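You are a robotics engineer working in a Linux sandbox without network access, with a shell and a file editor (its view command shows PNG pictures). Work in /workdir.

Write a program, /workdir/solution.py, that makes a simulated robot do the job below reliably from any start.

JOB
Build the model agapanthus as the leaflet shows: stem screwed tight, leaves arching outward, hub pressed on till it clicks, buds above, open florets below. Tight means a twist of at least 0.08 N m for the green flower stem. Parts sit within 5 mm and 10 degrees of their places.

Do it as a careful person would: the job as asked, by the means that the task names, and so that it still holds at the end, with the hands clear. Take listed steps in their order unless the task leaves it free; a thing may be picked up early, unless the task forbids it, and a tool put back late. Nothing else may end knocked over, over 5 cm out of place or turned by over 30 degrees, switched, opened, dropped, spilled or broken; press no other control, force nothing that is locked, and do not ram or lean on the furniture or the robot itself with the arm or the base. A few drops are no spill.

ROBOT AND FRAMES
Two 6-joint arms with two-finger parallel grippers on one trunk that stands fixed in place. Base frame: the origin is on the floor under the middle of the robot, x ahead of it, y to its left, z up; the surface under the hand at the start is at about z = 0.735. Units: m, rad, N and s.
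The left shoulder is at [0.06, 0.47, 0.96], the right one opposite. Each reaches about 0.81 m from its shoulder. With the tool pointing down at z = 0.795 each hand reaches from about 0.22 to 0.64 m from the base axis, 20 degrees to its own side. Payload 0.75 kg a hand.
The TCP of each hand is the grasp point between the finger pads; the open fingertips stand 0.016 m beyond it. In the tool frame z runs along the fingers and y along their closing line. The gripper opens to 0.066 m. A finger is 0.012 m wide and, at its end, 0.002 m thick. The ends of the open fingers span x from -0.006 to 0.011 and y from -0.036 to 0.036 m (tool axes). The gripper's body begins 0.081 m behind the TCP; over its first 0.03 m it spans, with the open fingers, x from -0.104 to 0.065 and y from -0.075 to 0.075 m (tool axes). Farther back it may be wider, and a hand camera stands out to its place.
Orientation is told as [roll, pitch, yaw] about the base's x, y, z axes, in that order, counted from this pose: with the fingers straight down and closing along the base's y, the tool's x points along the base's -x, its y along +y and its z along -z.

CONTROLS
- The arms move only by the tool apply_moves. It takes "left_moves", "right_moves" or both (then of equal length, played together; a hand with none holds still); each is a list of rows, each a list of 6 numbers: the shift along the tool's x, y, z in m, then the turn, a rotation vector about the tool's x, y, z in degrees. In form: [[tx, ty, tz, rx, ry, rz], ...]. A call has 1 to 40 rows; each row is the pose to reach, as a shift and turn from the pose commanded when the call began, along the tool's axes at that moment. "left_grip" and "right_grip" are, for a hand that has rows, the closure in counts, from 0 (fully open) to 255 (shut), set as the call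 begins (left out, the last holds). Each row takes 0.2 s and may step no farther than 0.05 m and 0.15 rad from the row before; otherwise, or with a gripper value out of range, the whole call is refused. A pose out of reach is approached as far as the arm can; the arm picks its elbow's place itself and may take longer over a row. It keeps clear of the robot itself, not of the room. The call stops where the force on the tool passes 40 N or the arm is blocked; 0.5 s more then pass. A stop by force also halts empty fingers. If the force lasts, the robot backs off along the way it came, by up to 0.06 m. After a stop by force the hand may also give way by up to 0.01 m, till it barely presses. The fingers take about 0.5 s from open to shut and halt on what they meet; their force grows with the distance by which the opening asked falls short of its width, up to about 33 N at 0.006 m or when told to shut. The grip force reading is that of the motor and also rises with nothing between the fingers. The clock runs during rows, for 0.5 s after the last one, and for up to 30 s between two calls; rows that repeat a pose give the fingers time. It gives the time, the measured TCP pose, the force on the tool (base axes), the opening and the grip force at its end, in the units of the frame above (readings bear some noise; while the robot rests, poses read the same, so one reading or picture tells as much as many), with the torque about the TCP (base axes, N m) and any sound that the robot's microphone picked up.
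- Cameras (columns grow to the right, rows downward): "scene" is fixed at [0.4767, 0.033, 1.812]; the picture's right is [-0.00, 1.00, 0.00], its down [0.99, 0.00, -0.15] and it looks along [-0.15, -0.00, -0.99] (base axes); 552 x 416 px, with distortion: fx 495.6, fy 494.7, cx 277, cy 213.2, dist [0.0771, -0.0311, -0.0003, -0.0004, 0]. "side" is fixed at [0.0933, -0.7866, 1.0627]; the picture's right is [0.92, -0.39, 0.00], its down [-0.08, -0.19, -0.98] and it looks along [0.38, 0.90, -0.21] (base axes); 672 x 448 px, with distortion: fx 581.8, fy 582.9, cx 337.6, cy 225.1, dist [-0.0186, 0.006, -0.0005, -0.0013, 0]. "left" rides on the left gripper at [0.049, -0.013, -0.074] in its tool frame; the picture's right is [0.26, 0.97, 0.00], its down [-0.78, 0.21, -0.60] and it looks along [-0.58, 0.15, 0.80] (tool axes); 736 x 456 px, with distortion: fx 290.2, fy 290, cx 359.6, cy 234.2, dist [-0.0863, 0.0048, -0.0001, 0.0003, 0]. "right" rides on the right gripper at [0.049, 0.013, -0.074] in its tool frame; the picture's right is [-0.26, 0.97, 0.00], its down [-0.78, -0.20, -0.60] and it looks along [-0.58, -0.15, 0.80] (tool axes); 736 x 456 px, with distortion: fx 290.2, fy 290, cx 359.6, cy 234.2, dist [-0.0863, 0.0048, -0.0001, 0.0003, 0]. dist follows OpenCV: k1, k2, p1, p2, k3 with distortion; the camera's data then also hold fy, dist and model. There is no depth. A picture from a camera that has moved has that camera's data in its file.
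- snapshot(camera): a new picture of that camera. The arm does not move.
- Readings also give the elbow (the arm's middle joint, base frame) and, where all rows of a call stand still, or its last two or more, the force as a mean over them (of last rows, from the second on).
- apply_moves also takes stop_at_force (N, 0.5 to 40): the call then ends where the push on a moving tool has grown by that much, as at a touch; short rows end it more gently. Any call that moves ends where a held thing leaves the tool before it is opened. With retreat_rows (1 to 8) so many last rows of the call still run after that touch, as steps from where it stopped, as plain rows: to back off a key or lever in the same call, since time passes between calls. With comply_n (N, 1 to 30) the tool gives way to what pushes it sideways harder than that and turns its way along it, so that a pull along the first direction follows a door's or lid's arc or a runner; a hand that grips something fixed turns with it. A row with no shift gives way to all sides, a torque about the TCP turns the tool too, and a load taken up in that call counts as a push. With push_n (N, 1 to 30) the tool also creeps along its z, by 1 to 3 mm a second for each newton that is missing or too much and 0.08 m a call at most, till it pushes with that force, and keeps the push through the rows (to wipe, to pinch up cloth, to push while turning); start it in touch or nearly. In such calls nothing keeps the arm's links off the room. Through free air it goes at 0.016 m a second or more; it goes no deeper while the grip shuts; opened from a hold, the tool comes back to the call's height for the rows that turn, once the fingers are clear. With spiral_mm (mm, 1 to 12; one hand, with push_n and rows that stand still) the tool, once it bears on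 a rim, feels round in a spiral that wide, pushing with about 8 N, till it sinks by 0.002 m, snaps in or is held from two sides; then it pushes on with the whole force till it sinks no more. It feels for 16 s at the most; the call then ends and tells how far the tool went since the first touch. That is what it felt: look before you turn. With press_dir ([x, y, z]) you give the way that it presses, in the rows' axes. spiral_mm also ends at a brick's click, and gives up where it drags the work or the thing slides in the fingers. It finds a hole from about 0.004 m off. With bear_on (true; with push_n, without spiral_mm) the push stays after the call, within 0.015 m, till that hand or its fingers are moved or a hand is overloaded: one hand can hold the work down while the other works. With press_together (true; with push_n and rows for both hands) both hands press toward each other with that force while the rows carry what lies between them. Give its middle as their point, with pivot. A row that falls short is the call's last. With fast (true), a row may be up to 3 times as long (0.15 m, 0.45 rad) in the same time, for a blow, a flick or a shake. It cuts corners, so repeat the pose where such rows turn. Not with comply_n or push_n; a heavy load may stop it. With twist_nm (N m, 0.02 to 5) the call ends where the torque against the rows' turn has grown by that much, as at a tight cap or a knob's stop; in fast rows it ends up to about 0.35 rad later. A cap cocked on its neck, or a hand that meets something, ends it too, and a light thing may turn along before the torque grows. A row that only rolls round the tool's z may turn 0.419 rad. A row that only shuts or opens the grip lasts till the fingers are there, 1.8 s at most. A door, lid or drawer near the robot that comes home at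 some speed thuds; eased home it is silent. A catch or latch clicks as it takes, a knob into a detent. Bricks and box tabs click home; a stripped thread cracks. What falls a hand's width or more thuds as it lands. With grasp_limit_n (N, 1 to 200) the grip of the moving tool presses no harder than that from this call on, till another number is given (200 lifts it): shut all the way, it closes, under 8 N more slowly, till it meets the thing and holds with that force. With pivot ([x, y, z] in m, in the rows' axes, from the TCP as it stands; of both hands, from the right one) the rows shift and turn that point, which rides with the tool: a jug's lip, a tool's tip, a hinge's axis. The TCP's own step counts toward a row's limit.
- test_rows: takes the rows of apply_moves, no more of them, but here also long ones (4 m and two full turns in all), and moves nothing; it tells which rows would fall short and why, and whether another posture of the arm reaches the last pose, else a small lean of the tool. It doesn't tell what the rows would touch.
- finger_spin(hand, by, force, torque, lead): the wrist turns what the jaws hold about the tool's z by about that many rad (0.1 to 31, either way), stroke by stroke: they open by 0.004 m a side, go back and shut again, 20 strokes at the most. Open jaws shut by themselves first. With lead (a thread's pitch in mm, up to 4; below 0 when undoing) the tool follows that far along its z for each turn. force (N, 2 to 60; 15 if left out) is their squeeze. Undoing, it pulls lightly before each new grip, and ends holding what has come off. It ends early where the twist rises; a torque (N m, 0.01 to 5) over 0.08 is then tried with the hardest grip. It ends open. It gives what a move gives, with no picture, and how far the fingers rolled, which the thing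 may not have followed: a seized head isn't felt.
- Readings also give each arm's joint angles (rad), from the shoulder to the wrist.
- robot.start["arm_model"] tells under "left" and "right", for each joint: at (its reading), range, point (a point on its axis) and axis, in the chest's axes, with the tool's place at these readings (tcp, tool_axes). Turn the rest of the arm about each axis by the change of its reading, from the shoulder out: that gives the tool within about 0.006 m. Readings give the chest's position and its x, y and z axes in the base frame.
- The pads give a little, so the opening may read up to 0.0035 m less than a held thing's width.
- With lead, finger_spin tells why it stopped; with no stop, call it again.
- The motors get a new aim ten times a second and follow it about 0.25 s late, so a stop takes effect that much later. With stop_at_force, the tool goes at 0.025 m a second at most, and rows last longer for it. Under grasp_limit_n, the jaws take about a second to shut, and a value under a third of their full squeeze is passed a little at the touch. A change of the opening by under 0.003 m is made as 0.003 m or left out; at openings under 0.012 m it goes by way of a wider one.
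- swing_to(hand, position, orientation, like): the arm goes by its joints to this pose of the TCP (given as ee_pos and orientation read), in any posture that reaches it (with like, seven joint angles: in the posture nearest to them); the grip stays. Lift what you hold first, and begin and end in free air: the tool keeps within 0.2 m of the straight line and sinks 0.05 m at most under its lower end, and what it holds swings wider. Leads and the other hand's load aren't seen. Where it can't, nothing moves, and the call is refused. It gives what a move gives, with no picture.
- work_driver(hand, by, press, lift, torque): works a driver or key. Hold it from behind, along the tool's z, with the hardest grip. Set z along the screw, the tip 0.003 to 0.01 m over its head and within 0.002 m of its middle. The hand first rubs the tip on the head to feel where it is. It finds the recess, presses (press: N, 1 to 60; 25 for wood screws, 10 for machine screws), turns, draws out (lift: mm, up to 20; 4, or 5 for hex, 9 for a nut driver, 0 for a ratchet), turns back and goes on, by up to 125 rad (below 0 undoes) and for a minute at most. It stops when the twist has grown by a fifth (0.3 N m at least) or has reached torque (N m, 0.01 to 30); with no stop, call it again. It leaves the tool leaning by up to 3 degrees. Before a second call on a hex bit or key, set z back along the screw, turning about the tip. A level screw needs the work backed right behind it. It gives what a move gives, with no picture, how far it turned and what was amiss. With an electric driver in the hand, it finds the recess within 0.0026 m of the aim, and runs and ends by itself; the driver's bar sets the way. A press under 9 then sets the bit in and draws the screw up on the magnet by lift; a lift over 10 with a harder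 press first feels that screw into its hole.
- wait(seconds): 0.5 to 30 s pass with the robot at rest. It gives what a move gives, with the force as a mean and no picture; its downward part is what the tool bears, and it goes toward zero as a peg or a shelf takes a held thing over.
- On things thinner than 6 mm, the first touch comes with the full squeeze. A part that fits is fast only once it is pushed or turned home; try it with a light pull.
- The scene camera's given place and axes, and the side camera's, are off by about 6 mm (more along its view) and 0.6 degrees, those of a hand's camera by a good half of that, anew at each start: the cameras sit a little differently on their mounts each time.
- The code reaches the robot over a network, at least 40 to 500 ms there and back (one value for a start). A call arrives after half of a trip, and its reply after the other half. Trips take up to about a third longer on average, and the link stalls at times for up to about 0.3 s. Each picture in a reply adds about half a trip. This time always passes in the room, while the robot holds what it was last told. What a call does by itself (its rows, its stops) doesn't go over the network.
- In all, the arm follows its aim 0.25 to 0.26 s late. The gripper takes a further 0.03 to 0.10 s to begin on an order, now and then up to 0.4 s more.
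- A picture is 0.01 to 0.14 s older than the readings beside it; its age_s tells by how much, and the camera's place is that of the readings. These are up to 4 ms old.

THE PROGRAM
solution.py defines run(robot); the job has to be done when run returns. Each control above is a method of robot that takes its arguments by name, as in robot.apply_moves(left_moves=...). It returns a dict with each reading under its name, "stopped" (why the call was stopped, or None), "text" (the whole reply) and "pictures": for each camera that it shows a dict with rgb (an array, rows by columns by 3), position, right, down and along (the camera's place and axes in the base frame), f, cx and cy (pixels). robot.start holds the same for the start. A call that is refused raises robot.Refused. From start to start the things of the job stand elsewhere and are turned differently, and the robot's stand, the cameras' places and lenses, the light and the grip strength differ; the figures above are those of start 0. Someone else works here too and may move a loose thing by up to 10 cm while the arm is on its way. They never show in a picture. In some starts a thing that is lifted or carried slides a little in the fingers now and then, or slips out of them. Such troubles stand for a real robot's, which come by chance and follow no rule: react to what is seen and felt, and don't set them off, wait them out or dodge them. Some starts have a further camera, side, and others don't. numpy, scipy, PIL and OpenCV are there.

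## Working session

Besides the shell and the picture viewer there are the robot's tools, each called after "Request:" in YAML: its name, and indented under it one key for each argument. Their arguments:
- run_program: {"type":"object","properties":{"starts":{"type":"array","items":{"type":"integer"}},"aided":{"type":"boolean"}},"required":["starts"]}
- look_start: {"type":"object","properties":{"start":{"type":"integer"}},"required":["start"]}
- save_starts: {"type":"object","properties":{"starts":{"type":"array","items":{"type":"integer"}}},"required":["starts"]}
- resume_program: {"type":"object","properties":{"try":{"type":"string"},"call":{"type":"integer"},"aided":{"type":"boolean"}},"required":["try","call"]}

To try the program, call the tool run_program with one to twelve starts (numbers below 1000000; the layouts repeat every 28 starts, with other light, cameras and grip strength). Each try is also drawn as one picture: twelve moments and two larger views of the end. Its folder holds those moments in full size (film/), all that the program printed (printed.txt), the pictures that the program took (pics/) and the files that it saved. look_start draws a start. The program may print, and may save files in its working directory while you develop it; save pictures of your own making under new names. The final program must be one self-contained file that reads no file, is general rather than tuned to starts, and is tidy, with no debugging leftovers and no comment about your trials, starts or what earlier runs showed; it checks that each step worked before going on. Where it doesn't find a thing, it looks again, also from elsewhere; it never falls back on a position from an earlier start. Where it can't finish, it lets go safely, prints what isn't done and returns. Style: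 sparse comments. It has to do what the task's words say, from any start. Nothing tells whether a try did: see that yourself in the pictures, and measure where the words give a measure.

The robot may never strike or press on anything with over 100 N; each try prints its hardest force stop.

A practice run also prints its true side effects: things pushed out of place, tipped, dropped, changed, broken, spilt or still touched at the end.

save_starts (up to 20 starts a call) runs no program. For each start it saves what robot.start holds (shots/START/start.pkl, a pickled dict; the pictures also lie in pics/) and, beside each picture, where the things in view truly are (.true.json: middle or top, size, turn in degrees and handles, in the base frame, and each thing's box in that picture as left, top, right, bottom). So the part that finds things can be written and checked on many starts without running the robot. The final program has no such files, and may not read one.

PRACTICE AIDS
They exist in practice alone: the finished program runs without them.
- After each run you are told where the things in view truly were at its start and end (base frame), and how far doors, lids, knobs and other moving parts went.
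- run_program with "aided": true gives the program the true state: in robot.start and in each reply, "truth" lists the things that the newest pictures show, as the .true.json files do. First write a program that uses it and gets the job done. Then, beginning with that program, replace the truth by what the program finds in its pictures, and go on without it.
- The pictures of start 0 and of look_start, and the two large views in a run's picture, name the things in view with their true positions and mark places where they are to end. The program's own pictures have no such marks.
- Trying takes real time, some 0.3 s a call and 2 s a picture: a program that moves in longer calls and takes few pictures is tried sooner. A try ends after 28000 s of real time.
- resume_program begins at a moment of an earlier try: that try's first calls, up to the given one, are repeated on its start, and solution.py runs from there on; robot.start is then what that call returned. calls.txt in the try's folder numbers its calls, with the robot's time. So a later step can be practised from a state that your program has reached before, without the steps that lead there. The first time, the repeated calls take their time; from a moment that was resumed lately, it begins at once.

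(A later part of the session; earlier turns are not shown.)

```bash
cd /workdir && cat src/60_handle.py
```

```text
# ---------------------------------------------------------------- handling

AT_REST = np.array([0.03, 0.03, 0.03, 0.002, 0.002, 0.0005])
UPRIGHT = np.array([0.002, 0.002, 0.03, 0.002, 0.002, 0.0005])
IN_HAND = np.array([0.03, 0.15, 0.03, 0.005, 0.001, 0.005])
SEATED = np.array([0.04, 0.04, 0.04, 0.0005, 0.0005, 0.0005])
TOPS = {BENCH: ((-0.325, -0.45, 0), (0, 0.45, 0)), BOARD: ((-0.095, -0.125, 0.0246), (0.095, 0.125, 0.0246))}


class Seat:
    """Where a part belongs: its equally good poses on its base, how deep it goes in, how much of that takes force,
    and how far it can lean there."""

    def __init__(self, kind, base, poses, depth, tight=0.0, play=0.0):
        self.name, self.kind, self.base, self.depth, self.tight, self.play = kind.name, kind, base, depth, tight, play
        self.local = turned(poses, kind)
        self.part, self.poor_lookouts = None, []

    @property
    def poses(self):
        return self.base.T @ self.local

    @property
    def T(self):
        return self.base.T @ self.local[0]

    def offset(self, T):
        """How far a part at the pose T is from home: aside, along the axis, and turned."""
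        local = inv(self.poses) @ T
        turn = angle(local[0, :3, 2], EZ) if self.kind.round else norm(rotvec(local[:, :3, :3]), axis=1).min()
        return norm(local[0, :2, 3]), local[0, 2, 3], turn

    def rests(self):
        """The poses that a loosely fitting part may lean into."""
        leans = self.play * np.r_[axis_rot(2, np.radians(np.arange(0, 360, 20)))[..., 0], [0 * EX]]
        poses = self.T @ shift(self.depth / 2 * EZ) @ pose(rot(leans)) @ shift(-self.depth / 2 * EZ)
        heights = carry(poses, self.kind.centre)[:, 2]
        return poses[heights < heights.min() + (0.001 if np.ptp(heights) < 0.001 else 0.0002)]

    def holds(self, thing):
        aside, height, turn = self.offset(thing.T)
        return aside < 0.003 and -0.004 < height < self.tight + 0.003 and turn < 0.21

    def fill(self, thing):
        self.part = thing
        self.base.riders += (thing,)

    def vacate(self):
        self.base.riders = tuple(rider for rider in self.base.riders if rider is not self.part)
        self.part = None


class Handler:
    """Takes parts up and brings them to their seats, under the eyes of both hands."""

    def __init__(self, place):
        self.place, self.body, self.rig, self.arms, self.rng = place, place.body, place.rig, place.arms, place.rng
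        self.planner = Planner(place)

    def where(self, thing):
        return self.arms[thing.holder].tool @ thing.T if thing.holder else thing.T

    def fit(self, spreads, views, reaches):
        """Fits things to views, the last of which shows the arms as they stand."""
        flowers = [rider for thing in spreads if thing.kind is HUB for rider in thing.riders]
        outlines = fit(self.rig, spreads, views, self.place.things, reaches, guides=flowers)
        for arm in self.arms.values():
            arm.correction = views[-1].stations[arm.hand].tool @ inv(arm.calibration.tool(arm.q))
        return outlines

    def measure(self, spreads, views):
        """Brings the poses of things up to date, or tells which of them is gone."""
        before = {thing: thing.T for thing in self.place.things}
        for reaches in ((10, 5, 3, 2), (28, 14, 7, 4, 2)):
            outlines = self.fit(spreads, views, reaches)
            doubtful = [thing for thing in spreads if agreement(outlines[thing]) < (0.55 if reaches[0] < 20 else 0.4)]
            if not doubtful:
                return
            for thing, T in before.items():
                thing.T = T
            for thing in doubtful:
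                if thing.holder and reaches[0] < 20:
                    self.find_load(self.arms[thing.holder], views[-2:])
        raise Lost(doubtful[-1])

    def find_load(self, arm, views):
        """Measures how the load lies between the pads, where it may have slid and swung."""
        thing, results = arm.load, []
        if arm.opening < SHUT:
            raise Lost(thing)

        def guesses(starts):
            yield starts[0]
            slips = self.rng.normal(size=(2000, 3)) * [0.005, 0.3, 0.005] * self.rng.uniform(0.1, 2, (2000, 1))
            poses = shift(PAD) @ spin(slips[:, 1], 1) @ shift(slips * [1, 0, 1] - PAD) @ self.rng.choice(starts, 2000)
            colours = Colours(views, [other for other in self.place.things if other is not thing])
            poses = poses[np.argsort(-colours.likeness(thing.kind, views[-1].stations[arm.hand].tool @ poses, views))[:30]]
            yield from poses[spread_out(carry(poses, thing.mesh.probes[thing.kind.hue]).reshape(30, -1), 6)]

        for thing.T in guesses([thing.T, inv(thing.tool_for(arm.hold))]):
            lines = self.fit({thing: IN_HAND}, views, (24, 12, 6, 3, 2))[thing]
            found, expected = np.sum([line.tally() for line in lines], 0)
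            results.append((found - 0.3 * expected, agreement(lines), thing.T))
            if agreement(lines) > 0.8:
                break
        _, score, thing.T = max(results, key=lambda result: result[0])
        if score < 0.35:
            thing.T = inv(thing.tool_for(arm.hold))
            raise Lost(thing)

    def watch(self, arm, mouth, postures, shunned=()):
        """Brings the other hand's camera to where it sees a mouth and what enters it, across the arm's own line of sight."""
        points = carry(mouth, np.r_[grid((-0.007, 0.007), (-0.007, 0.007), (0.001,)), np.outer(np.arange(0.002, 0.04, 0.007), EZ)])
        across = unit(np.cross(mouth[:3, 2], arm.calibration.camera(postures[-1])[:3, 3] - mouth[:3, 3]))
        self.place.aim_camera(arm.other, points, (0.13, 0.3), 0.35 if mouth[2, 3] < TABLE + 0.1 else 0.0, shunned,
                              self.place.room(more=[arm.cloud(q) for q in postures]),
                              standing(self.place.things) + arm.meshes(postures[-1]), across)

    def narrow(self, arm, opening):
        """Closes an empty hand down to an opening, in a place where nothing gets between its fingers."""
        if opening < arm.opening - 0.001:
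            if self.place.room(arm).clearance(arm.tool, hand_balls(*np.arange(opening, arm.opening, 0.008))) < 0.003:
                self.place.park(arm)
            arm.grip(opening)

    def approach(self, arm, thing, grip, views=(), short=0.0):
        """Brings the hand round a thing by sight. If that fails, it backs off."""
        spread = IN_HAND if thing.holder else UPRIGHT if thing.kind is PLINTH else LOOSE if views else AT_REST
        cameras, views = HANDS if thing.holder else [arm.hand], list(views)
        self.narrow(arm, grip.opening)
        postures = arm.calibration.joints(self.where(thing) @ thing.tool_for(grip) @ APPROACH)[0]
        if thing.holder:
            arm.travel(postures[0], self.place.room(arm))
        else:
            self.place.go(arm, postures)
        arm.grip(grip.opening)
        with self.way_back(arm):
            for back, stride in ((0.015, 0.005), (short, 0.002)):
                views += self.body.look(*cameras)
                self.measure({thing: spread}, views)
                goal = self.where(thing) @ thing.tool_for(grip)
                if thing.holder and Room([cloud_of(arm.other.meshes(arm.other.q))]).clearance(goal, arm.balls()) < 0:
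                    raise Failure('the %s has shifted in the hand' % thing.kind.name)
                arm.reach(goal @ shift(-back * EZ), 0.0012, tries=4, stride=stride)

    @contextmanager
    def way_back(self, arm):
        start = arm.tool
        try:
            yield
        except Failure:
            arm.step(start, 0.003)
            raise

    def close(self, arm, thing, grip):
        arm.hold = grip
        arm.grip(0, grasp_limit_n=grip.force)
        if not max(grip.width - 0.007, SHUT) < arm.opening < grip.width + 0.003:
            raise Failure('the fingers missed the %s' % thing.kind.name)

    def bear(self, arm, thing):
        if thing.kind is LEAF:
            thing.squeeze(np.clip((arm.opening + 0.0002) / arm.hold.width, 0.75, 1), arm.hold.tool)
        thing.T, thing.holder, arm.load = inv(thing.tool_for(arm.hold)), arm.hand, thing

    def release(self, arm, rests=()):
        """Opens and draws back so as to stay clear of everything, also of a load that leans into one of some poses."""
        thing, hold, arm.load, arm.hold = arm.load, arm.hold, None, None
        room, clouds, options = self.place.room(arm), [], []
        if thing:
            thing.T, thing.holder = arm.tool @ thing.T, None
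            thing.squeeze(1)
            clouds = [carry(T, thing.mesh.skin) for T in (thing.T, *rests)]
        ways = -unit(grid((-1.2, -0.6, -0.25, 0, 0.25, 0.6, 1.2), (-0.25, 0, 0.25), (1,)))
        runs = arm.tool @ shift(ways[:, None] * np.linspace(0.004, BACKS[0], 7)[:, None])
        part, awkward = Room(clouds, 0), 0.05 * np.minimum(effort(arm.calibration, runs)[1], 30) + 0.1 * angle(ways, -EZ)
        least = max(hold.opening, arm.opening + 0.006 * bool(hold.width))
        for opening in np.arange(least, least + 0.025, 0.006) if hold.width else [least]:
            balls = hand_balls(opening)
            if room.clearance(arm.tool, balls) < min(room.clearance(arm.tool, hand_balls(least)) - 0.0005, 0.003):
                break
            gaps = np.minimum(room.clearance(runs, balls), part.clearance(runs, balls))
            costs = 3 * (ramp(gaps, 0.008, -0.004) ** 2).mean(1) + awkward + 3 * opening
            options.append((costs.min(), opening, costs.argmin()))
        _, opening, way = min(options)
        arm.grip(opening)
        arm.step(runs[way, -1], 0.004)

    def take(self, thing, visit):
        arm = visit.arm
        views = [] if at_home(thing) else self.place.peek(arm, thing.centre, (0.16, 0.24), 0.45, [arm.calibration.camera(visit.postures[0])])
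        if views:
            self.measure({thing: AT_REST}, views)
        self.approach(arm, thing, visit.grip, views)
        self.close(arm, thing, visit.grip)
        lifted = shift(0.04 * way_out(thing)) @ arm.tool
        self.bear(arm, thing)
        arm.step(lifted, 0.004)
        self.find_load(arm, self.body.look(arm.hand))

    def hand_over(self, meeting):
        giver, taker, thing = meeting.giver, meeting.giver.other, meeting.giver.load
        self.place.go(giver, meeting.posture)
        self.approach(taker, thing, meeting.grip)
        self.close(taker, thing, meeting.grip)
        giver.load = None
        self.bear(taker, thing)
        self.release(giver)
        self.find_load(taker, self.body.look(*HANDS))

    def sight(self, arm, seat, afresh=False):
        """Measures the load and its seat in both hands' pictures."""
        views = self.body.look(*HANDS)
        if afresh:
            self.find_load(arm, views)
        self.measure({arm.load: IN_HAND, seat.base: UPRIGHT}, views)
        return seat.offset(self.where(arm.load))

    def sits(self, seat, thing, views):
        """Whether the views show a part in its seat. If they leave a doubt, closer ones are added to them."""
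        for closer in (0, 3):
            views += self.place.close_ups(thing.centre, closer, views, lowest=0.1)
            if seat.play:
                colours, rests = Colours(views[-4:], [other for other in self.place.things if other is not thing]), seat.rests()
                thing.T = rests[colours.likeness(thing.kind, rests, views[-4:]).argmax()]
            if self.place.confirm(thing, views, 0.55, SEATED, (6, 3, 2)) and seat.holds(thing):
                return True
        return False

    def insert(self, seat, visit):
        """Sets the load into the mouth of its seat, lets it down, and checks that it sits there once it is let go."""
        arm, thing = visit.arm, visit.arm.load

        def above(height):
            return seat.poses[visit.choice] @ shift(height * EZ) @ inv(thing.T)

        def enter():
            for gap in (0.007, 0.002, 0.002, 0.002):
                aside, height, _ = self.sight(arm, seat, afresh=gap > 0.002)
                if aside < 0.0007 and height < seat.depth + 0.0035:
                    break
                if self.place.room(arm).clearance(above(seat.tight), hand_balls(arm.opening)) < -0.001:
                    raise Failure('the %s has shifted in the hand' % thing.kind.name)
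                arm.reach(above(seat.depth + gap), gap / 5, thing.T[:3, 3], 6)
            heights = [np.inf, np.inf, seat.depth + 0.001]
            while heights[-1] > seat.tight + 0.0008 and heights[-1] < heights[-3] - 0.0008:
                arm.step(above(max(heights[-1] - 0.005, seat.tight - 0.001)), 0.002)
                aside, height, _ = self.sight(arm, seat)
                if aside > 0.002 + 0.15 * (seat.depth - height):
                    break
                heights.append(height)
            else:
                if height < seat.tight + 0.4 * (seat.depth - seat.tight):
                    return True
            arm.step(shift((seat.depth + 0.007 - height) * seat.T[:3, 2]) @ arm.tool)
            return False

        for _ in range(2):
            self.watch(arm, seat.T @ shift(seat.depth * EZ), visit.postures[::2], seat.poor_lookouts)
            self.measure({seat.base: UPRIGHT}, self.body.look(arm.other.hand))
            if not self.place.go(arm, visit.postures[-1]):
                break
        with self.way_back(arm):
            if not any(enter() for _ in range(4)):
                seat.poor_lookouts.append(arm.other.calibration.camera(arm.other.q))
                raise Failure('the %s does not go into its seat' % seat.name)
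        self.release(arm, seat.rests() if seat.play else ())
        if not self.sits(seat, thing, self.body.look(*HANDS)):
            raise Lost(thing)

    def bring(self, thing, seat, step):
        """Carries out a plan from its first step on, planning anew each time the thing is in a new hold."""
        for _ in range(5):
            if step is None:
                break
            if not thing.holder:
                self.take(thing, step)
            elif isinstance(step, Meeting):
                self.hand_over(step)
            else:
                return self.insert(seat, step)
            step = self.planner.plan([thing], seat)[1]
        raise Blocked('the %s could not be got into a fitting hold' % seat.name)

    def shove(self, thing):
        """Pushes a part that no grip gets at with the shut fingertips, to where one does. It has to be found again."""
        start, room, options = thing.T, self.place.room(without=[thing]), []
        skin, shut = carry(start, thing.mesh.skin), Grip(shift([-0.003, 0, -0.013]), 0, 0, 200, 0, False)
        itself, proud = Room([skin], 0), skin[skin[:, 2] > skin[:, 2].min() + 0.008]
        for way in axis_rot(2, self.rng.uniform(0, 2 * np.pi, 24))[:, :, 0] * self.rng.uniform(0.02, 0.06, (24, 1)):
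            gaps = room.tree.query(proud + np.linspace(0, way, 6)[:, None])[0].min(1)
            line = skin[np.abs(np.cross(unit(way), skin - thing.centre)[:, 2]) < 0.01]
            tips = pose(frame(self.rng.normal(size=(600, 3)) * [0.5, 0.5, 0] - EZ, self.rng.normal(size=(600, 3))),
                        self.rng.choice(line, 600) - 0.008 * unit(way))
            tips = tips[itself.clearance(tips[:, None] @ shut.tool @ APPROACH, hand_balls(0)).min(1) > 0.001]
            low, high = np.array(TOPS[BENCH]) - carry(inv(self.place.one(BENCH).T), thing.centre + way)
            if len(tips) and gaps.min() >= min(gaps[0], 0.004) and max(*low[:2], -high[1]) < -0.02:
                thing.T = shift(way) @ start
                ease = min([visit.cost + visit.grip.dislike for visit in self.planner.takings(thing)] + [8 + 30 * way[0]])
                thing.T = start
                options += [(Visit(arm, room, shut, tips, [way / 2, way]), way, ease) for arm in self.arms.values() if not arm.load]
        options = [option for option in options if np.isfinite(option[0].cost)]
        if options:
            visit, way, _ = min(options, key=lambda option: option[0].cost + option[2])
            grip = shut._replace(tool=inv(start) @ visit.arm.calibration.tool(visit.postures[2]))
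            self.approach(visit.arm, thing, grip)
            visit.arm.hold = grip
            visit.arm.step(shift(way + 0.005 * unit(way)) @ visit.arm.tool)
            self.release(visit.arm)
            self.place.forget(thing)

    def free_spots(self, clear_of):
        """Points on the table and on the board, and how much room there is around each."""
        bench, spots, spaces = self.place.one(BENCH), [], []
        for top in [bench, *self.place.all(BOARD)]:
            low, high = np.array(TOPS[top.kind])
            local = self.rng.uniform(low, high, (3000, 3))
            others = cKDTree(np.concatenate([cloud_of(standing(set(self.place.things) - {bench, top})), *clear_of])[:, :2])
            spots.append(carry(top.T, local))
            spaces.append(np.minimum(others.query(spots[-1][:, :2])[0] - 0.01, np.minimum(local - low, high - local)[:, :2].min(1)))
        return np.concatenate(spots), np.concatenate(spaces)

    def put_down(self, arm, clear_of=()):
        """Lays the load on a free spot, if possible as it would rest there. It has to be found again."""
        thing, room = arm.load, self.place.room(more=clear_of)
        spots, spaces = self.free_spots(clear_of)
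        resting = spin(self.rng.uniform(0, 2 * np.pi, 1500)) @ self.rng.choice(thing.kind.rests, 1500)
        anyhow = pose(Rotation.random(1500, self.rng).as_matrix())
        for parts, share in ((resting, 1), (resting, 0.8), (anyhow, 1), (anyhow, 0.6)):
            chosen = self.rng.choice(spots[spaces >= share * min(thing.mesh.radius + 0.005, spaces.max())], len(parts))
            offsets = np.c_[carry(parts, thing.mesh.middle)[:, :2], thing.kind.lowest(parts) - 0.002]
            visit = Visit(arm, room, arm.hold._replace(tool=inv(thing.T)), shift(chosen - offsets) @ parts, [0.03 * EZ])
            if np.isfinite(visit.cost):
                self.place.go(arm, visit.postures[::-1])
                arm.step(arm.calibration.tool(visit.postures[-2]))
                self.release(arm)
                return self.place.forget(thing)
        raise Blocked('there is no place to put the %s down' % thing.kind.name)
```

```bash
cd /workdir && cat src/70_task.py
```

```text
# ----------------------------------------------------------------- the job

ORDER = (STEM, LEAF, HUB, BUD, FLORET)


class Builder:
    """Goes through the leaflet's steps, and checks and mends the work as it goes."""

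    def __init__(self, place):
        self.place, self.body, self.arms = place, place.body, place.arms
        self.handler = Handler(place)
        self.planner = self.handler.planner
        self.plinth, stem, hub = map(place.one, (PLINTH, STEM, HUB))
        in_line_with_a_leaf = spin(np.radians(np.arange(0, 360, 18)))
        self.seats = [
            Seat(STEM, self.plinth, ON_STUD, 0.0111, tight=0.0036),
            *[Seat(LEAF, self.plinth, slot @ shift(-0.0146 * EZ), 0.016, play=0.06) for slot in SLOTS],
            Seat(HUB, stem, ON_SPIGOT @ in_line_with_a_leaf, 0.011, tight=0.001),
            *[Seat(kind, hub, tube @ shift(0.0137 * EZ), 0.0133, play=0.11)
              for kind, tubes in ((BUD, BUD_TUBES), (FLORET, FLORET_TUBES)) for tube in tubes]]
        self.fasteners, self.fastened, self.site = {STEM: self.screw, HUB: self.press}, set(), np.zeros(3)

    def done(self, seat):
        return seat.part and (seat.kind not in self.fasteners or seat in self.fastened)

    def vacate(self, seat):
        for other in self.seats:
            if other.part and other.base is seat.part:
                self.vacate(other)
        self.place.forget(seat.part)
        seat.vacate()

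    def loose(self, *kinds):
        return [thing for thing in self.place.things if thing.kind in kinds and thing not in self.plinth.stack]

    def model_at(self, T, kinds=ORDER):
        """Points on the finished model, if its plinth had the pose T."""
        bases = {PLINTH: [T], STEM: [T @ ON_STUD], HUB: T @ ON_STUD @ ON_SPIGOT @ spin(np.radians([0, 36]))}
        return cloud_of([(seat.kind.mesh, base @ seat.local[0]) for seat in self.seats if seat.kind in kinds for base in bases[seat.base.kind]])

    def sites(self, movable):
        """Moves that bring the plinth within reach and clear of the rest, best first, each with the parts in its way."""
        bench, T = self.place.one(BENCH), self.plinth.T
        moves = grid(np.arange(-24, 10), np.arange(-20, 21), (0,)) / 100
        spots, ways = T[:3, 3] + moves, np.linspace(0, moves @ T[:3, :2], 16, axis=1)

        def hindrance(things):
            gaps = cKDTree(carry(inv(T), cloud_of(standing(things)))[::3, :2]).query(ways, p=np.inf)[0] - 0.055
            return gaps.min(1) < np.minimum(gaps[:, 0] - 0.001, 0.012), 4 * ramp(gaps[:, -1], 0.11, 0) ** 2

        by_the_rack, other = (norm(spots[:, :2] - shoulder(hand)[:2], axis=1)
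                              for hand in sorted(HANDS, key=lambda hand: norm(shoulder(hand) - self.place.one(RACK).centre)))
        near, far = np.sort([by_the_rack, other], 0)
        to_leaflet = -carry(inv(bench.T), spots)[:, 0]
        blocked, costs = hindrance(set(self.place.things) - {bench, *self.plinth.stack, *movable})
        costs += (4 * norm(moves, axis=1) + 0.5 * moves.any(1) + 12 * ramp(near, 0.5, 0.6) ** 2 + 20 * (near > 0.545)
                  + 3 * ramp(far, 0.6, 0.8) ** 2 + 2 * ramp(by_the_rack, 0.54, 0.62) + 4 * ramp(spots[:, 0], 0.37, 0.48) ** 2
                  + 3 * ramp(to_leaflet, 0.25, 0.12) ** 2 + ramp(to_leaflet, 0.22, 0.27))
        in_the_way = {}
        for thing in movable:
            in_the_way[thing], crowding = hindrance([thing])
            costs += np.minimum(crowding + 9 * in_the_way[thing], 5 if thing.kind is HUB else 2)
        for k in np.argsort(costs):
            if not blocked[k] and to_leaflet[k] < 0.265:
                yield moves[k], [thing for thing in movable if in_the_way[thing][k]]

    def arrange(self):
        """Slides the plinth to where the hands can work all round it, and lays aside the parts that it would hem in."""
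        if norm(self.plinth.T[:3, 3] - self.site) < 0.03:
            return
        movable = [thing for thing in self.loose(*ORDER) if not (thing.holder or at_home(thing)) and self.planner.takings(thing)]
        handle, grips = (self.seats[0].part, COLLAR) if self.seats[0].part else (self.plinth, STUD)
        for move, in_the_way in itertools.islice(self.sites(movable), 0, 40, 4):
            if (visits := self.planner.takings(handle, grips, np.linspace(0, move, 4)[1:], self.plinth.stack)) or not move.any():
                break
        else:
            raise Blocked('the plinth cannot be brought within reach')
        track = shift(np.linspace(0, move, 4)) @ self.plinth.T
        for thing in movable:
            if thing in in_the_way or not self.planner.takings(thing, more=[self.model_at(track[-1], (STEM, *ORDER[:ORDER.index(thing.kind)]))]):
                self.handler.take(thing, self.planner.taking(thing))
                self.handler.put_down(self.arms[thing.holder], [self.model_at(track[-1]), *carry(track, PLINTH.mesh.skin)])
                self.place.review()
        if move.any():
            arm, grip = visits[0].arm, visits[0].grip
            self.handler.approach(arm, handle, grip)
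            self.handler.close(arm, handle, grip)
            self.plinth.move(shift(arm.drag(move)) @ self.plinth.T)
            self.handler.release(arm)
            self.handler.measure({self.plinth: STANDING}, self.body.look(arm.hand))
        self.site = self.plinth.T[:3, 3]

    def screw(self, seat):
        """Runs the stem down by its shaft till the fingers slip, then tightens it by its wider collar."""
        stem, handler = seat.part, self.handler
        visit = self.planner.taking(stem, SHAFT)
        arm, heights, twists = visit.arm, [np.inf, np.inf], [0]
        handler.watch(arm, stem.T, visit.postures[::2])
        handler.approach(arm, stem, visit.grip)
        arm.hold = visit.grip
        while True:
            arm.grip(visit.grip.opening)
            arm.roll(-2.8 - SIDE[arm.hand] * arm.q[5], seat.T[:3, 3])
            handler.measure({stem: LOOSE, self.plinth: STANDING}, self.body.look(*HANDS))
            heights.append(seat.offset(stem.T)[1])
            if not seat.holds(stem):
                raise Lost(stem)
            if heights[-1] > heights[-3] - 0.0005 or heights[-1] < 0.0007 and np.mean(twists) > 0.08:
                break
            arm.reach(pose(arm.tool[:3, :3], carry(seat.T @ visit.grip.tool, PAD) + heights[-1] * EZ) @ shift(-PAD), 0.0015)
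            handler.close(arm, stem, visit.grip)
            centre, twists = carry(arm.tool, PAD), []
            for _ in range(4):
                arm.roll(1.4, centre, force=-EZ)
                twists.append(-arm.torque @ arm.tool[:3, 2])
        handler.release(arm)
        if heights[-1] > 0.001:
            raise Failure('the stem does not run down its thread')
        visit = self.planner.taking(stem, COLLAR)
        handler.approach(visit.arm, stem, visit.grip)
        handler.close(visit.arm, stem, visit.grip)
        for tool in stem.T @ spin(-np.arange(0.1, 0.45, 0.1)) @ inv(stem.T) @ visit.arm.tool:
            visit.arm.step(tool)
        handler.release(visit.arm)
        stem.move(seat.T)

    def press(self, seat):
        """Pushes on the top of the hub with shut fingers, harder and harder, till it clicks."""
        hub, visit = seat.part, self.planner.taking(seat.part, CROWN)
        arm = visit.arm
        self.handler.watch(arm, hub.T @ shift(0.03 * EZ), visit.postures)
        self.handler.approach(arm, hub, visit.grip, self.body.look(arm.other.hand), short=0.004)
        arm.hold = visit.grip
        for force in (3, 8, 13, 17, 21, 25, 29):
            arm.step(hub.T @ visit.grip.tool, 0.002, force=-force * EZ)
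            if self.body.clicked:
                break
        self.handler.release(arm)
        if not self.body.clicked:
            raise Failure('the hub did not click')

    def lay_aside(self, unless=None):
        for arm in self.arms.values():
            if arm.load and arm.load.kind is not unless:
                self.handler.put_down(arm, [self.model_at(self.plinth.T)])
                self.place.review()

    def fetch(self, seat):
        """Brings a part to a seat: the one in hand, one that is in the seat's way, or else the handiest."""
        loose = self.loose(seat.kind)
        if not loose:
            raise Failure('no %s is at hand' % seat.kind.name)
        loose = [thing for thing in loose if thing.holder] or [thing for thing in loose if norm(seat.offset(thing.T)[:2]) < 0.02] or loose
        thing, step = self.planner.plan(loose, seat)
        if step:
            self.handler.bring(thing, seat, step)
            return thing
        if not loose[0].holder:
            self.unblock(self.place.rng.choice(loose))
        raise Blocked('no %s could be brought to its seat' % seat.name)

    def unblock(self, thing):
        """Picks up a part that is of no use as it lies, or else one that is in its way, or else pushes it along."""
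        for part in sorted(self.loose(*ORDER), key=lambda part: norm(part.centre - thing.centre)):
            if norm(part.centre - thing.centre) < 0.06 and not at_home(part) and (visits := self.planner.takings(part)):
                return self.handler.take(part, visits[0])
        if not at_home(thing):
            self.handler.shove(thing)

    def install(self, seat):
        for other in self.seats:
            for thing in self.loose(other.kind):
                if not other.part and not thing.holder and other.base in self.plinth.stack and other.holds(thing):
                    other.fill(thing)
        self.lay_aside(unless=None if seat.part else seat.kind)
        self.arrange()
        if not seat.part:
            self.fastened.discard(seat)
            self.body.clicked = False
            seat.fill(self.fetch(seat))
        if not self.done(seat):
            self.fasteners[seat.kind](seat)
            self.fastened.add(seat)

    def inspect(self):
        """Looks at the model from both sides, and frees the seats whose parts don't sit in them."""
        centres, views = np.array([thing.centre for thing in self.plinth.stack]), []
        for arm in self.arms.values():
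            for _ in range(0 if arm.load else 2):
                views += self.place.peek(arm, (centres.min(0) + centres.max(0)) / 2, (0.26, 0.34), 0.3, [view.T for view in views])
        if len(views) < 2:
            raise Blocked('the model cannot be looked at')
        self.handler.measure({self.plinth: STANDING}, views)
        for seat in self.seats:
            if seat.part and not self.handler.sits(seat, seat.part, views):
                self.vacate(seat)
        if self.place.lost:
            self.place.review()

    def free_hands(self):
        """Opens and draws back hands that have lost their load or were closed on something else."""
        for arm in self.arms.values():
            thing = arm.load
            if arm.hold and (not thing or arm.opening < SHUT):
                self.handler.release(arm)
                if thing:
                    self.place.forget(thing)

    def recover(self, troubles):
        self.body.call('wait', seconds=1.0)
        self.free_hands()
        *earlier, trouble = troubles
        doubted = [trouble.thing] if isinstance(trouble, Lost) and not trouble.thing.holder else []
        if isinstance(trouble, Blocked) or sum(str(other) == str(trouble) for other in earlier) % 2:
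            self.lay_aside()
        if doubted or self.place.missing():
            self.place.review(doubted)
            self.inspect()

    def persist(self, step, *arguments, tries=6):
        """Tries a step till it works, putting things right in between."""
        troubles = []
        while len(troubles) < tries:
            try:
                if troubles:
                    self.recover(troubles)
                return step(*arguments)
            except Failure as failure:
                print('Setback:', failure)
                troubles.append(failure.with_traceback(None))
        with suppress(Failure):
            self.free_hands()

    def due(self):
        """The unfinished seats of the leaflet's earliest unfinished step: the upright ones first, then from far to near."""
        seats = [seat for seat in self.seats if not self.done(seat)]
        return sorted((seat for seat in seats if seat.kind is seats[0].kind), key=lambda seat: (seat.T[2, 2] < 0.95, -seat.T[0, 3]))

    def build(self):
        rounds = Counter()
        while (seats := self.due()) and rounds[seats[0].kind] < 4:
            rounds[seats[0].kind] += 1
            for seat in seats:
                if all(self.done(other) for other in self.seats if ORDER.index(other.kind) < ORDER.index(seat.kind)):
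                    self.persist(self.install, seat)
            self.persist(self.inspect, tries=3)

    def finish(self):
        for arm in self.arms.values():
            with suppress(Failure):
                if arm.load:
                    self.handler.put_down(arm)
        for arm in [*self.arms.values()] * 2:
            with suppress(Failure):
                self.place.park(arm)
        undone = [seat.name for seat in self.seats if not self.done(seat)]
        print('Not done: ' + ', '.join(undone) if undone else 'The agapanthus is built.')


def run(robot):
    try:
        place = Workplace(Body(robot))
        place.survey()
        builder = Builder(place)
    except Failure as failure:
        print('Nothing is built:', failure)
        return
    builder.build()
    builder.finish()
```

```bash
cd /workdir && cat src/55_survey.py
```

```text
# ------------------------------------------------------------------ survey

KIT = {BOARD: 1, RACK: 1, PLINTH: 1, STEM: 1, LEAF: 4, BUD: 6, HUB: 1, FLORET: 5}
STANDS = (BOARD, RACK, PLINTH)
HOMES = {STEM: (RACK, RACK_PEGS), LEAF: (RACK, RACK_SLOTS), BUD: (BOARD, BOARD_HOLES)}
PARKED = np.array([-0.15, -0.35, 1.75, 0, 1.35, 0])
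PARKED_WITH_LOAD = np.array([0.45, 0.2, 1.35, 0, 1.35, 0])


class Workplace:
    """What is known about the things on the table, and the looking that keeps it up to date."""

    def __init__(self, body):
        self.body, self.rig, self.arms, self.rng = body, body.rig, body.arms, body.rng
        self.things, self.lost = [], []

    def all(self, kind):
        return [thing for thing in self.things if thing.kind is kind]

    def one(self, kind):
        if not self.all(kind):
            raise Failure('the %s was not found' % kind.name)
        return self.all(kind)[0]

    def missing(self):
        return [kind for kind, count in KIT.items() if len(self.all(kind)) < count]

    def forget(self, thing):
        self.things = [other for other in self.things if other not in thing.stack]
        self.lost.append(thing)

    def add(self, found):
        """Takes note of a thing, which may be one that was lost."""
        thing = min((thing for thing in self.lost if thing.kind is found.kind), key=lambda t: norm(t.centre - found.centre), default=found)
        if thing is not found:
            self.lost.remove(thing)
            turn = heading(thing.T) - heading(found.T)
            thing.move(found.T @ spin(turn - wrap(turn, np.pi / 2)) if thing.kind is PLINTH else found.T)
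        self.things += thing.stack

    def room(self, arm=None, without=(), more=()):
        """The obstacles; for an arm, with the other arm among them. What is unknown is given a wide berth."""
        clouds = [carry(thing.T, thing.mesh.skin) for thing in self.things if not thing.holder and thing not in without]
        if arm is not None:
            clouds.append(arm.other.cloud())
        if not self.all(BENCH):
            clouds.append(grid((0.58,), np.arange(-0.7, 0.7, 0.015), np.arange(TABLE, 1.6, 0.015)))
        floor = TABLE
        if not (self.all(PLINTH) and self.all(RACK)):
            floor = max([TABLE + 0.17] + [cloud_of(standing(thing.stack))[:, 2].max() for thing in self.lost])
        return Room(clouds + list(more), floor)

    def park(self, arm):
        goal = PARKED_WITH_LOAD if arm.load else PARKED
        if distance(arm.q, goal) > 0.03:
            arm.travel(goal, self.room(arm))

    def go(self, arm, postures):
        """Brings an arm to the first of some postures; tells whether the other arm had to give way."""
        postures = np.atleast_2d(postures)
        if Room([arm.other.cloud()], 0).arm_clearance(arm.calibration, postures, arm.balls()).min() > 0.012:
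            with suppress(Blocked):
                arm.travel(postures[0], self.room(arm))
                return False
        self.park(arm.other)
        arm.travel(postures[0], self.room(arm))
        return True

    def aim_camera(self, arm, points, distances, lowest, others, room, blockers, across=None):
        """Brings an arm's camera to where it sees some points, from another side than some other camera poses do."""
        middle = points.mean(0)
        sides = np.array([T[:3, 3] for T in others if norm(T[:3, 3] - middle) < distances[1] + 0.03] + [middle - EZ]) - middle
        q, cameras = viewpoints(arm.calibration, middle, distances, self.rng, 3000, lowest)
        sight = carry(inv(arm.calibration.camera(arm.q)), middle)
        if abs(sight[0]) < 0.4 * sight[2] and abs(sight[1] / sight[2] + 0.3) < 0.2:
            q, cameras = np.r_[q, [arm.q]], np.r_[cameras, [arm.calibration.camera(arm.q)]]
        rays, way = cameras[:, :3, 3] - middle, distance(q, arm.q)
        costs = 6 * norm(rays, axis=1) + 2 * ramp(angle(rays[:, None], sides).min(1), 0.8, 0) + 0.5 * way + 0.2 * (way > 0)
        if across is not None:
            costs += 0.8 / (0.25 + np.abs(unit(rays) @ across))
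        ranking, some = np.argsort(costs + 9 * (arm.calibration.tool(q)[:, 2, 3] < TABLE + 0.08) * bool(self.missing())), []
        for batch in np.array_split(ranking, 1 + len(ranking) // 100):
            if len(some) < 50 and len(batch):
                some += list(batch[room.arm_clearance(arm.calibration, q[batch], hand_balls(OPEN)) > 0.022])
        if not some:
            raise Blocked('the %s hand finds no place to look from' % arm.hand)
        backdrop = standing(thing for thing in self.things if thing.kind in (STEM, LEAF, BUD, FLORET))
        unclear = [4 * hidden(eye, points, blockers + hand_meshes(tool, OPEN)[:2]).mean() + hidden(eye, 2 * points - eye, backdrop).mean()
                   for eye, tool in zip(cameras[some, :3, 3], arm.calibration.tool(q[some]))]
        goal = q[some[np.argmin(costs[some] + unclear)]]
        if distance(goal, arm.q) > 0:
            self.go(arm, goal)
        arm.grip(OPEN)

    def peek(self, arm, target, distances, lowest, others=()):
        """A picture of the target, or none if it can't be had."""
        points = target + grid((-0.015, 0.015), (-0.015, 0.015), (0.01,))
        try:
            self.aim_camera(arm, points, distances, lowest, others, self.room(arm), standing(self.things) + arm.other.meshes(arm.other.q))
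        except Blocked:
            return []
        return self.body.look(arm.hand)

    def close_ups(self, target, count, earlier=(), distances=(0.2, 0.32), lowest=0.45):
        views = []
        for arm in sorted(self.arms.values(), key=lambda arm: norm(shoulder(arm.hand) - target)):
            for _ in range(0 if arm.load else count - len(views)):
                views += self.peek(arm, target, distances, lowest, [view.T for view in (*earlier, *views)])
        return views

    def tour(self, arm, targets, distances, count, lowest):
        """Pictures of the targets from postures that differ widely."""
        room = self.room(arm)
        q, _ = viewpoints(arm.calibration, targets, distances, self.rng, 4000, lowest)
        q = q[(np.abs(q[:, 3]) < 1.7) & (np.abs(q[:, 5]) < 2.3)][:300]
        q = q[room.arm_clearance(arm.calibration, q, arm.balls()) >= HORIZON - 1e-3]
        stops, views = list(q[spread_out(q * [3, 3, 3, 1, 2, 0.7], count)]) if len(q) else [], []
        while stops:
            with suppress(Failure):
                arm.travel(stops.pop(np.argmin(distance(np.array(stops), arm.q))), room)
                views += self.body.look(arm.hand)
        return views

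    def calibrate(self):
        """Learns the arms' errors from pictures of the leaflet and the table; returns those pictures."""
        views, untied = [], set(HANDS)
        for arm in self.arms.values():
            self.park(arm)
        for _ in range(3):
            for hand, arm in self.arms.items():
                tour = self.tour(arm, [0.62, 0.05, TABLE + 0.1], (0.24, 0.45), 8, 0.3)
                if hand in untied and len(tour) > 4 and fit_mount(self.rig, hand, tour):
                    untied.remove(hand)
                views += tour
                for x, y in ((0.45, 0.08), (0.58, 0.4), (0.35, 0.38)):
                    views += self.peek(arm, np.array([x, 0.07 - SIDE[hand] * y, TABLE]), (0.28, 0.36), 0.8, [arm.calibration.camera(arm.q)])
                self.park(arm)
            for view in views:
                view.refresh()
            landmarks = Landmarks(views)
            fitting = landmarks.adjust(self.rig)
            if all(sum(n >= 25 for n, view in zip(fitting, views) if view.name == hand) >= 6 for hand in HANDS):
                bench = find_bench(landmarks.points)
                if bench and not untied:
                    self.rig.keep()
                    self.things.append(bench)
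                    return views
        raise Failure('the arms could not be calibrated')

    def confirm(self, thing, views, least, spread=LOOSE, reaches=(10, 5, 3, 2)):
        """Whether the views show a thing about where it was; if so, its pose is brought up to date."""
        before = thing.T
        if settle(self.rig, thing, views, self.things, STANDING if thing.kind in STANDS else spread, reaches) > least:
            return True
        thing.move(before)
        return False

    def search(self, views):
        """Adds whatever is missing and shows in the views."""
        for ghost in [Thing(thing.kind, thing.T) for thing in self.lost]:
            if self.confirm(ghost, views, 0.6) and plausible(ghost, self.things):
                self.add(ghost)
        for kind in STANDS:
            if kind in self.missing() and (stand := find_stand(self.rig, kind, views, self.things)):
                self.add(stand)
        if not self.all(PLINTH):
            return
        for kind, (home, places) in HOMES.items():
            if kind in self.missing() and self.all(home):
                for part in find_at(self.rig, kind, self.one(home).T @ places, views, self.things)[:KIT[kind] - len(self.all(kind))]:
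                    self.add(part)
        for kind in (FLORET, BUD, HUB, STEM, LEAF):
            while kind in self.missing() and (part := find_part(self.rig, kind, views, self.things, self.rng)):
                self.add(part)

    def leads(self, views):
        """Places worth a closer look: odd patches of colour, where things went missing, and what the views leave out."""
        colours = Colours(views, self.things)
        for hue in dict.fromkeys(kind.hue for kind in self.missing() if kind not in STANDS and self.all(PLINTH)):
            yield from itertools.islice(colours.seeds(hue), 3)
        for thing in self.lost:
            yield np.r_[thing.centre[:2], TABLE + 0.01]
        spots = grid(np.arange(-0.34, 0.1, 0.02), np.arange(-0.47, 0.48, 0.02), (0.012,))
        spots = carry(self.one(BENCH).T, spots[(spots[:, 0] < -0.01) | (np.abs(spots[:, 1]) > 0.22)])
        stands = standing(thing for thing in self.things if thing.kind in STANDS)
        spots[hidden(np.array([0.45, 0, 9]), spots, stands), 2] += 0.035
        seen = sum(view.at(view.free, view.project(spots)) * ~hidden(view.T[:3, 3], spots, standing(self.things))
                   * (norm(spots - view.T[:3, 3], axis=1) < 0.42) for view in views)
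        blind = spots[seen <= seen.min() + 1]
        yield from blind[np.argsort(-cKDTree(blind).query_ball_point(blind, 0.09, return_length=True))]

    def hunt(self, views):
        """Looks from ever new places for what is missing."""
        visited = [np.zeros(3)]
        self.search(views)
        while self.missing() and len(visited) < 14:
            visited.append(next((lead for lead in self.leads(views) if norm(visited - lead, axis=1).min() > 0.05), visited[-1]))
            distances = (0.32, 0.45) if set(STANDS) & set(self.missing()) else (0.2, 0.32)
            views = views + self.close_ups(visited[-1], 2, views, distances)
            self.search(views)

    def review(self, doubted=()):
        """Looks again at everything around things that are lost or in doubt, and then for what is missing."""
        for arm in self.arms.values():
            with suppress(Blocked):
                self.park(arm)
        views, spots = self.body.look(*self.body.fixed), []
        for thing in [*doubted, *self.lost]:
            if all(norm(thing.centre[:2] - spot) > 0.1 for spot in spots):
                spots.append(thing.centre[:2])
                views += self.close_ups(np.r_[spots[-1], TABLE + 0.03], 3, distances=(0.3, 0.42), lowest=0.65)
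        riders = [rider for thing in self.things for rider in thing.riders]
        for thing in self.things[1:]:
            if not thing.holder and thing not in riders and any(norm(thing.centre[:2] - spot) < 0.15 for spot in spots):
                if not self.confirm(thing, views, 0.5):
                    self.forget(thing)
        self.hunt(views)

    def survey(self):
        views = self.calibrate() + self.body.look(*self.body.fixed)
        fit(self.rig, {self.one(BENCH): STANDING * [1, 1, 0.05, 0.3, 3, 1]}, views[::-2], [], (24, 12, 6, 4))
        self.things += filter(None, (find_stand(self.rig, kind, views, self.things) for kind in STANDS))
        fit(self.rig, dict.fromkeys(self.things[1:], STANDING), views, self.things, (4, 2), learn=True)
        self.rig.keep()
        for view in views:
            view.refresh()
        self.hunt(views)
```

```bash
cd /workdir && cat dev/log.py dev/full.py && cat build.py sv.sh
```

```text
# ---- development only
import pickle, time, io, os, sys, traceback, zlib
np.set_printoptions(precision=4, suppress=True, linewidth=200)
DEV = dict(calls=0, t=0.0, t0=time.time(), pics={}, log=None, dumps=0, run=os.getcwd(), truth=None)
SHARED = {k: v for k, v in list(globals().items()) if isinstance(v, Kind)}
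SHARED.update({k + '.mesh': v.mesh for k, v in list(SHARED.items())})
SHARED.update({k: v for k, v in list(globals().items()) if isinstance(v, type) and v.__module__ == Kind.__module__})
Grip.__new__.__defaults__ = (0,) * 3
IDS = {id(v): k for k, v in SHARED.items()}
class Pk(pickle.Pickler):
    def persistent_id(s, o): return 'robot' if o is DEV.get('robot', s) else IDS.get(id(o))
class Un(pickle.Unpickler):
    def persistent_load(s, k): return DEV.get('robot') if k == 'robot' else SHARED[k]
def say(*a):
    with open(DEV['run'] + '/trace.txt', 'a') as f: __import__('builtins').print('[%d t%.0f w%.0f c%.0f]' % (DEV['calls'] + DEV.get('base', 0), DEV['t'], time.time() - DEV['t0'], time.process_time()), *a, file=f)
def dump(name, obj):
    os.makedirs(DEV['run'] + '/d', exist_ok=True); b = io.BytesIO(); Pk(b).dump(obj)
    open(DEV['run'] + '/d/%s.pkl' % name, 'wb').write(b.getvalue())
def undump(path): return Un(open(path, 'rb')).load()
Arm.hold = None; Body.clicked = False
def rebuilt(old):
    if hasattr(old.seats[0], 'play'): old.planner.__init__(old.place); return old
    b = Builder(old.place); b.site = old.site
    for t in b.place.things: t.riders = ()
    for s, o in zip(b.seats, old.seats):
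        if o.part: s.fill(o.part)
        if o in old.fastened: b.fastened.add(s)
        if o in old.fastened and s.kind is STEM: s.part.T = s.T
    return b
def _wset(s, d): vars(s).update({'lost': [], **d})
Workplace.__setstate__ = _wset
def _vget(s): return {k: v for k, v in vars(s).items() if k not in ('rgb', 'maps', 'free', 'robot', 'image')}
def _vset(s, d):
    import glob
    vars(s).update(d); s.maps = {}
    s.file = sorted(glob.glob('%s/pics/*_%s.png' % (s.run, s.name)), key=lambda f: int(f.split('/')[-1].split('_')[0]))[s.number]
    s.rgb = cv2.imread(s.file)[..., ::-1].copy()
View.__getstate__, View.__setstate__ = _vget, _vset
_vinit = View.__init__
def _vi(s, picture, name, *a): _vinit(s, picture, name, *a); s.number, s.run = picture.get('number', 0), DEV['run']
View.__init__ = _vi
class Spy:
    def __init__(s, robot):
        s.r, s.start, s.Refused = robot, robot.start, robot.Refused
        DEV['log'] = open('log.pkl', 'wb'); DEV['robot'] = s
        import glob
        for f in glob.glob('pics/*.png'): c = f.split('_')[-1][:-4]; DEV['pics'][c] = DEV['pics'].get(c, 0) + 1
    def __getattr__(s, name):
        def f(**a):
            try: r = getattr(s.r, name)(**a)
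            except s.Refused as e: say('REFUSED', name, e); raise
            DEV['calls'] += 1; DEV['t'] = r.get('t', DEV['t'])
            for c, p in (r.get('pictures') or {}).items(): p['number'] = DEV['pics'].get(c, 0); DEV['pics'][c] = p['number'] + 1
            if r.get('truth'): DEV['truth'] = r['truth']
            extra = {k: v for k, v in r.items() if v and k not in ('t', 'text', 'pictures', 'truth') and not k.startswith(('left_', 'right_', 'chest', 'left joints', 'right joints'))}
            if extra: say(name, extra)
            d = {k: v for k, v in r.items() if k != 'pictures'}; d.update(call=name, args=a, n=DEV['calls']); pickle.dump(d, DEV['log']); DEV['log'].flush()
            return r
        return f
def hook(owner, name, after=None, before=None):
    get, put = (owner.__getitem__, owner.__setitem__) if isinstance(owner, dict) else (lambda n: getattr(owner, n), lambda n, v: setattr(owner, n, v))
    old = get(name)
    def f(*a, **k):
        if before: before(*a, **k)
        r = old(*a, **k)
        if after: after(r, *a, **k)
        return r
    put(name, f)
def show(t): return '%s %s z%s yaw %.0f%s' % (t.kind.name, (t.T[:3, 3] * 1e3).round(1), t.T[:3, 2].round(2), np.degrees(heading(t.T)), ' in ' + t.holder if t.holder else '')
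def restore(robot, path):
    Spy(robot); w = undump('/workdir/runs/' + path + '.pkl'); b = w.body if hasattr(w, 'body') else w.place.body; b.read(robot.start); return w
def point(name, obj):
    DEV['dumps'] += 1; n = DEV['calls'] + DEV.get('base', 0); obj.call_number = n; dump('%s_%d' % (name, n), obj); say('POINT %s_%d' % (name, n))
def resume(robot, path):
    Spy(robot); h = undump('/workdir/runs/' + path + '.pkl'); h.body.read(robot.start); DEV['base'] = getattr(h, 'call_number', 57); return h
def overlay(view, lines, scale=2, pad=40):
    uv = np.concatenate([l.uv for l in lines if l.thing.kind is not PLINTH or len(lines) == 1] + [np.zeros((0, 2))])
    if not len(uv): uv = np.array([[0, 0], view.size])
    c = (uv.min(0) + uv.max(0)) / 2; r = max(np.ptp(uv, axis=0).max() / 2 + pad, 60); scale = 240 / r
    M = np.array([[scale, 0, 240 - scale * c[0]], [0, scale, 240 - scale * c[1]]])
    im = cv2.warpAffine(view.rgb[..., ::-1], M, (480, 480), flags=cv2.INTER_CUBIC)
    for l in lines:
        X, miss = l.misses()
        for p, m, s in zip(view.project(X) * scale + M[:, 2], miss, l.strength): cv2.circle(im, tuple(np.rint(np.clip(p, -1e4, 1e4) * 8).astype(int)), 6, (0, 255, 255) if abs(m) < 1.3 and s > 0.12 else (0, 0, 255), -1, cv2.LINE_AA, 3)
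    return im
def fit_shots(r, rig, spreads, views, *a, **k):
    if not DEV.get('shots'): return
    os.makedirs(DEV['run'] + '/f', exist_ok=True); n = DEV['calls'] + DEV.get('base', 0); DEV['shot'] = DEV.get('shot', 0) + 1
    cv2.imwrite(DEV['run'] + '/f/%04d_%03d.jpg' % (n, DEV['shot']), np.hstack([overlay(v, [l for t in r for l in r[t] if l.view is v]) for v in views[-2:]]))
def traced(detail=True):
    DEV['shots'] = True; hook(globals(), 'fit', after=fit_shots)
    if detail: hook(Arm, 'drive', after=lambda r, s, path, *a, **k: say('  drive', len(path), (twist_to(fk(s.hand, path[-1]), fk(s.hand, s.q))[3:] * 1e3).round(1), s.force, s.opening, np.round(k['force'], 1) if 'force' in k else ''))
    hook(Arm, 'travel', after=lambda r, s, g, room: say('travel', s.hand, g.round(2)))
    hook(Arm, 'grip', after=lambda r, s, o, **k: o == 0 and say('grip', s.hand, s.opening))
    hook(Handler, 'fit', after=lambda r, s, sp, *a, **k: say('measure', np.round([agreement(r[t]) for t in sp], 2), *[show(t) for t in sp]))
    hook(Handler, 'sight', after=lambda r, s, arm, seat, **k: say('sight aside %.1f over mouth %.1f turn %.1f' % (r[0] * 1e3, (r[1] - seat.depth) * 1e3, np.degrees(r[2]))))
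    hook(Seat, 'holds', after=lambda r, s, t: s.offset(t.T)[0] < 0.02 and say('HOLDS', r, s.name, (np.array(s.offset(t.T)) * [1e3, 1e3, 57.3]).round(1)))
    def gi(t, g): return int(np.argmin([abs(x.tool[2] - g.tool[2]).sum() if t.kind.round else abs(x.tool - g.tool).sum() for x in GRIPS[t.kind] + PICKING_GRIPS.get(t.kind, [])]))
    hook(Handler, 'take', before=lambda s, t, v: say('TAKE', show(t), v.arm.hand, gi(t, v.grip), round(v.cost, 1)))
    hook(Handler, 'hand_over', before=lambda s, m: say('PASS', m.giver.hand, gi(m.giver.load, m.grip), fk(m.giver.hand, m.posture)[:3, 3].round(2)))
    hook(Handler, 'insert', before=lambda s, seat, v: say('INSERT', seat.name, v.arm.hand, round(v.cost, 1)))
    hook(Handler, 'put_down', before=lambda s, a, *x, **k: say('PUTDOWN', a.hand))
    hook(Workplace, 'forget', before=lambda s, t: say('FORGET', show(t)))
    hook(Workplace, 'add', before=lambda s, t: s.lost and say('ADD', show(t)))
    hook(Workplace, 'confirm', after=lambda r, s, t, *a: say('confirm', r, round(DEV['settle'], 2), show(t)))
    hook(globals(), 'settle', after=lambda r, *a, **k: DEV.update(settle=r))
    hook(Workplace, 'close_ups', before=lambda s, t, *a, **k: say('CLOSEUPS', t.round(3), [k.name for k in s.missing()]))
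    hook(Arm, 'roll', after=lambda r, s, by, c, **k: k and say('  twist %.3f' % (-s.torque @ s.tool[:3, 2])))
_print = print
class Enough(BaseException): pass
def print(*a):
    say('PRINT', *a); DEV['setbacks'] = DEV.get('setbacks', 0) + 1
    if a[0] != 'Setback:': _print(*a)
    elif DEV['setbacks'] > 10 or time.time() - DEV['t0'] > 4000: raise Enough
def truths(b, when):
    DEV['robot'].snapshot(camera='scene'); pickle.dump(DEV['truth'], open('truth_%s.pkl' % when, 'wb'))
def _bget(s): return {k: v for k, v in vars(s).items() if k not in ('fasteners',)}
def _bset(s, d): vars(s).update(d); s.fasteners = {STEM: s.screw, HUB: s.press}
Builder.__getstate__, Builder.__setstate__ = _bget, _bset
Planner.__getstate__ = lambda s: {'place': s.place}
def instrument():
    traced(); DEV['shots'] = False
    def before(s, seat): DEV['shots'] = True; point('%s%d' % (seat.name, s.seats.index(seat)), s)
    hook(Builder, 'install', before=before)
    hook(Handler, 'shove', before=lambda s, t: say('SHOVE', show(t)))
    hook(Arm, 'drag', after=lambda r, s, m: say('DRAG', m[:2], r[:2].round(3)))
    hook(Builder, 'recover', before=lambda s, t: (setattr(s, 'trouble', (type(t[-1]).__name__, getattr(t[-1], 'thing', None))), point('recover', s)))
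    hook(Builder, 'finish', after=lambda r, s: point('end', s))
    hook(Workplace, 'hunt', before=lambda s, v: dump('hunt_%d' % (DEV['calls'] + DEV.get('base', 0)), (s, v)))
_run = run
def run(robot):
    try: run_(robot)
    except Enough: _print('DEV STOP')
def run_(robot):
    instrument()
    if not RESUME: return _run(Spy(robot))
    b = rebuilt(resume(robot, RESUME))
    if 'probe' in globals(): return probe(b)
    if 'recover' in RESUME:
        DEV['shots'] = True; kind, thing = b.trouble
        with suppress(Failure): b.recover([Lost(thing) if thing else globals()[kind]()])
    b.build(); b.finish()
import sys, glob
names = [a for a in sys.argv[1:] if '/' not in a]; res = [a for a in sys.argv[1:] if '/' in a]
files = sorted(glob.glob('/workdir/src/*.py')) + ['/workdir/dev/%s.py' % n for n in names]
open('/workdir/solution.py', 'w').write(''.join(open(f).read() for f in files) + ('RESUME = %r\n' % (res[0] if res else None) if names else ''))
compile(open('/workdir/solution.py').read(), 'solution.py', 'exec')
export OMP_NUM_THREADS=1 OPENBLAS_NUM_THREADS=1
ls -d runs/*/d/views_*.pkl | cut -d/ -f2 | xargs -P2 -I{} sh -c "python ${1:-sv.py} {} 2>&1 | tail -${2:-2} | cut -c1-700"
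```

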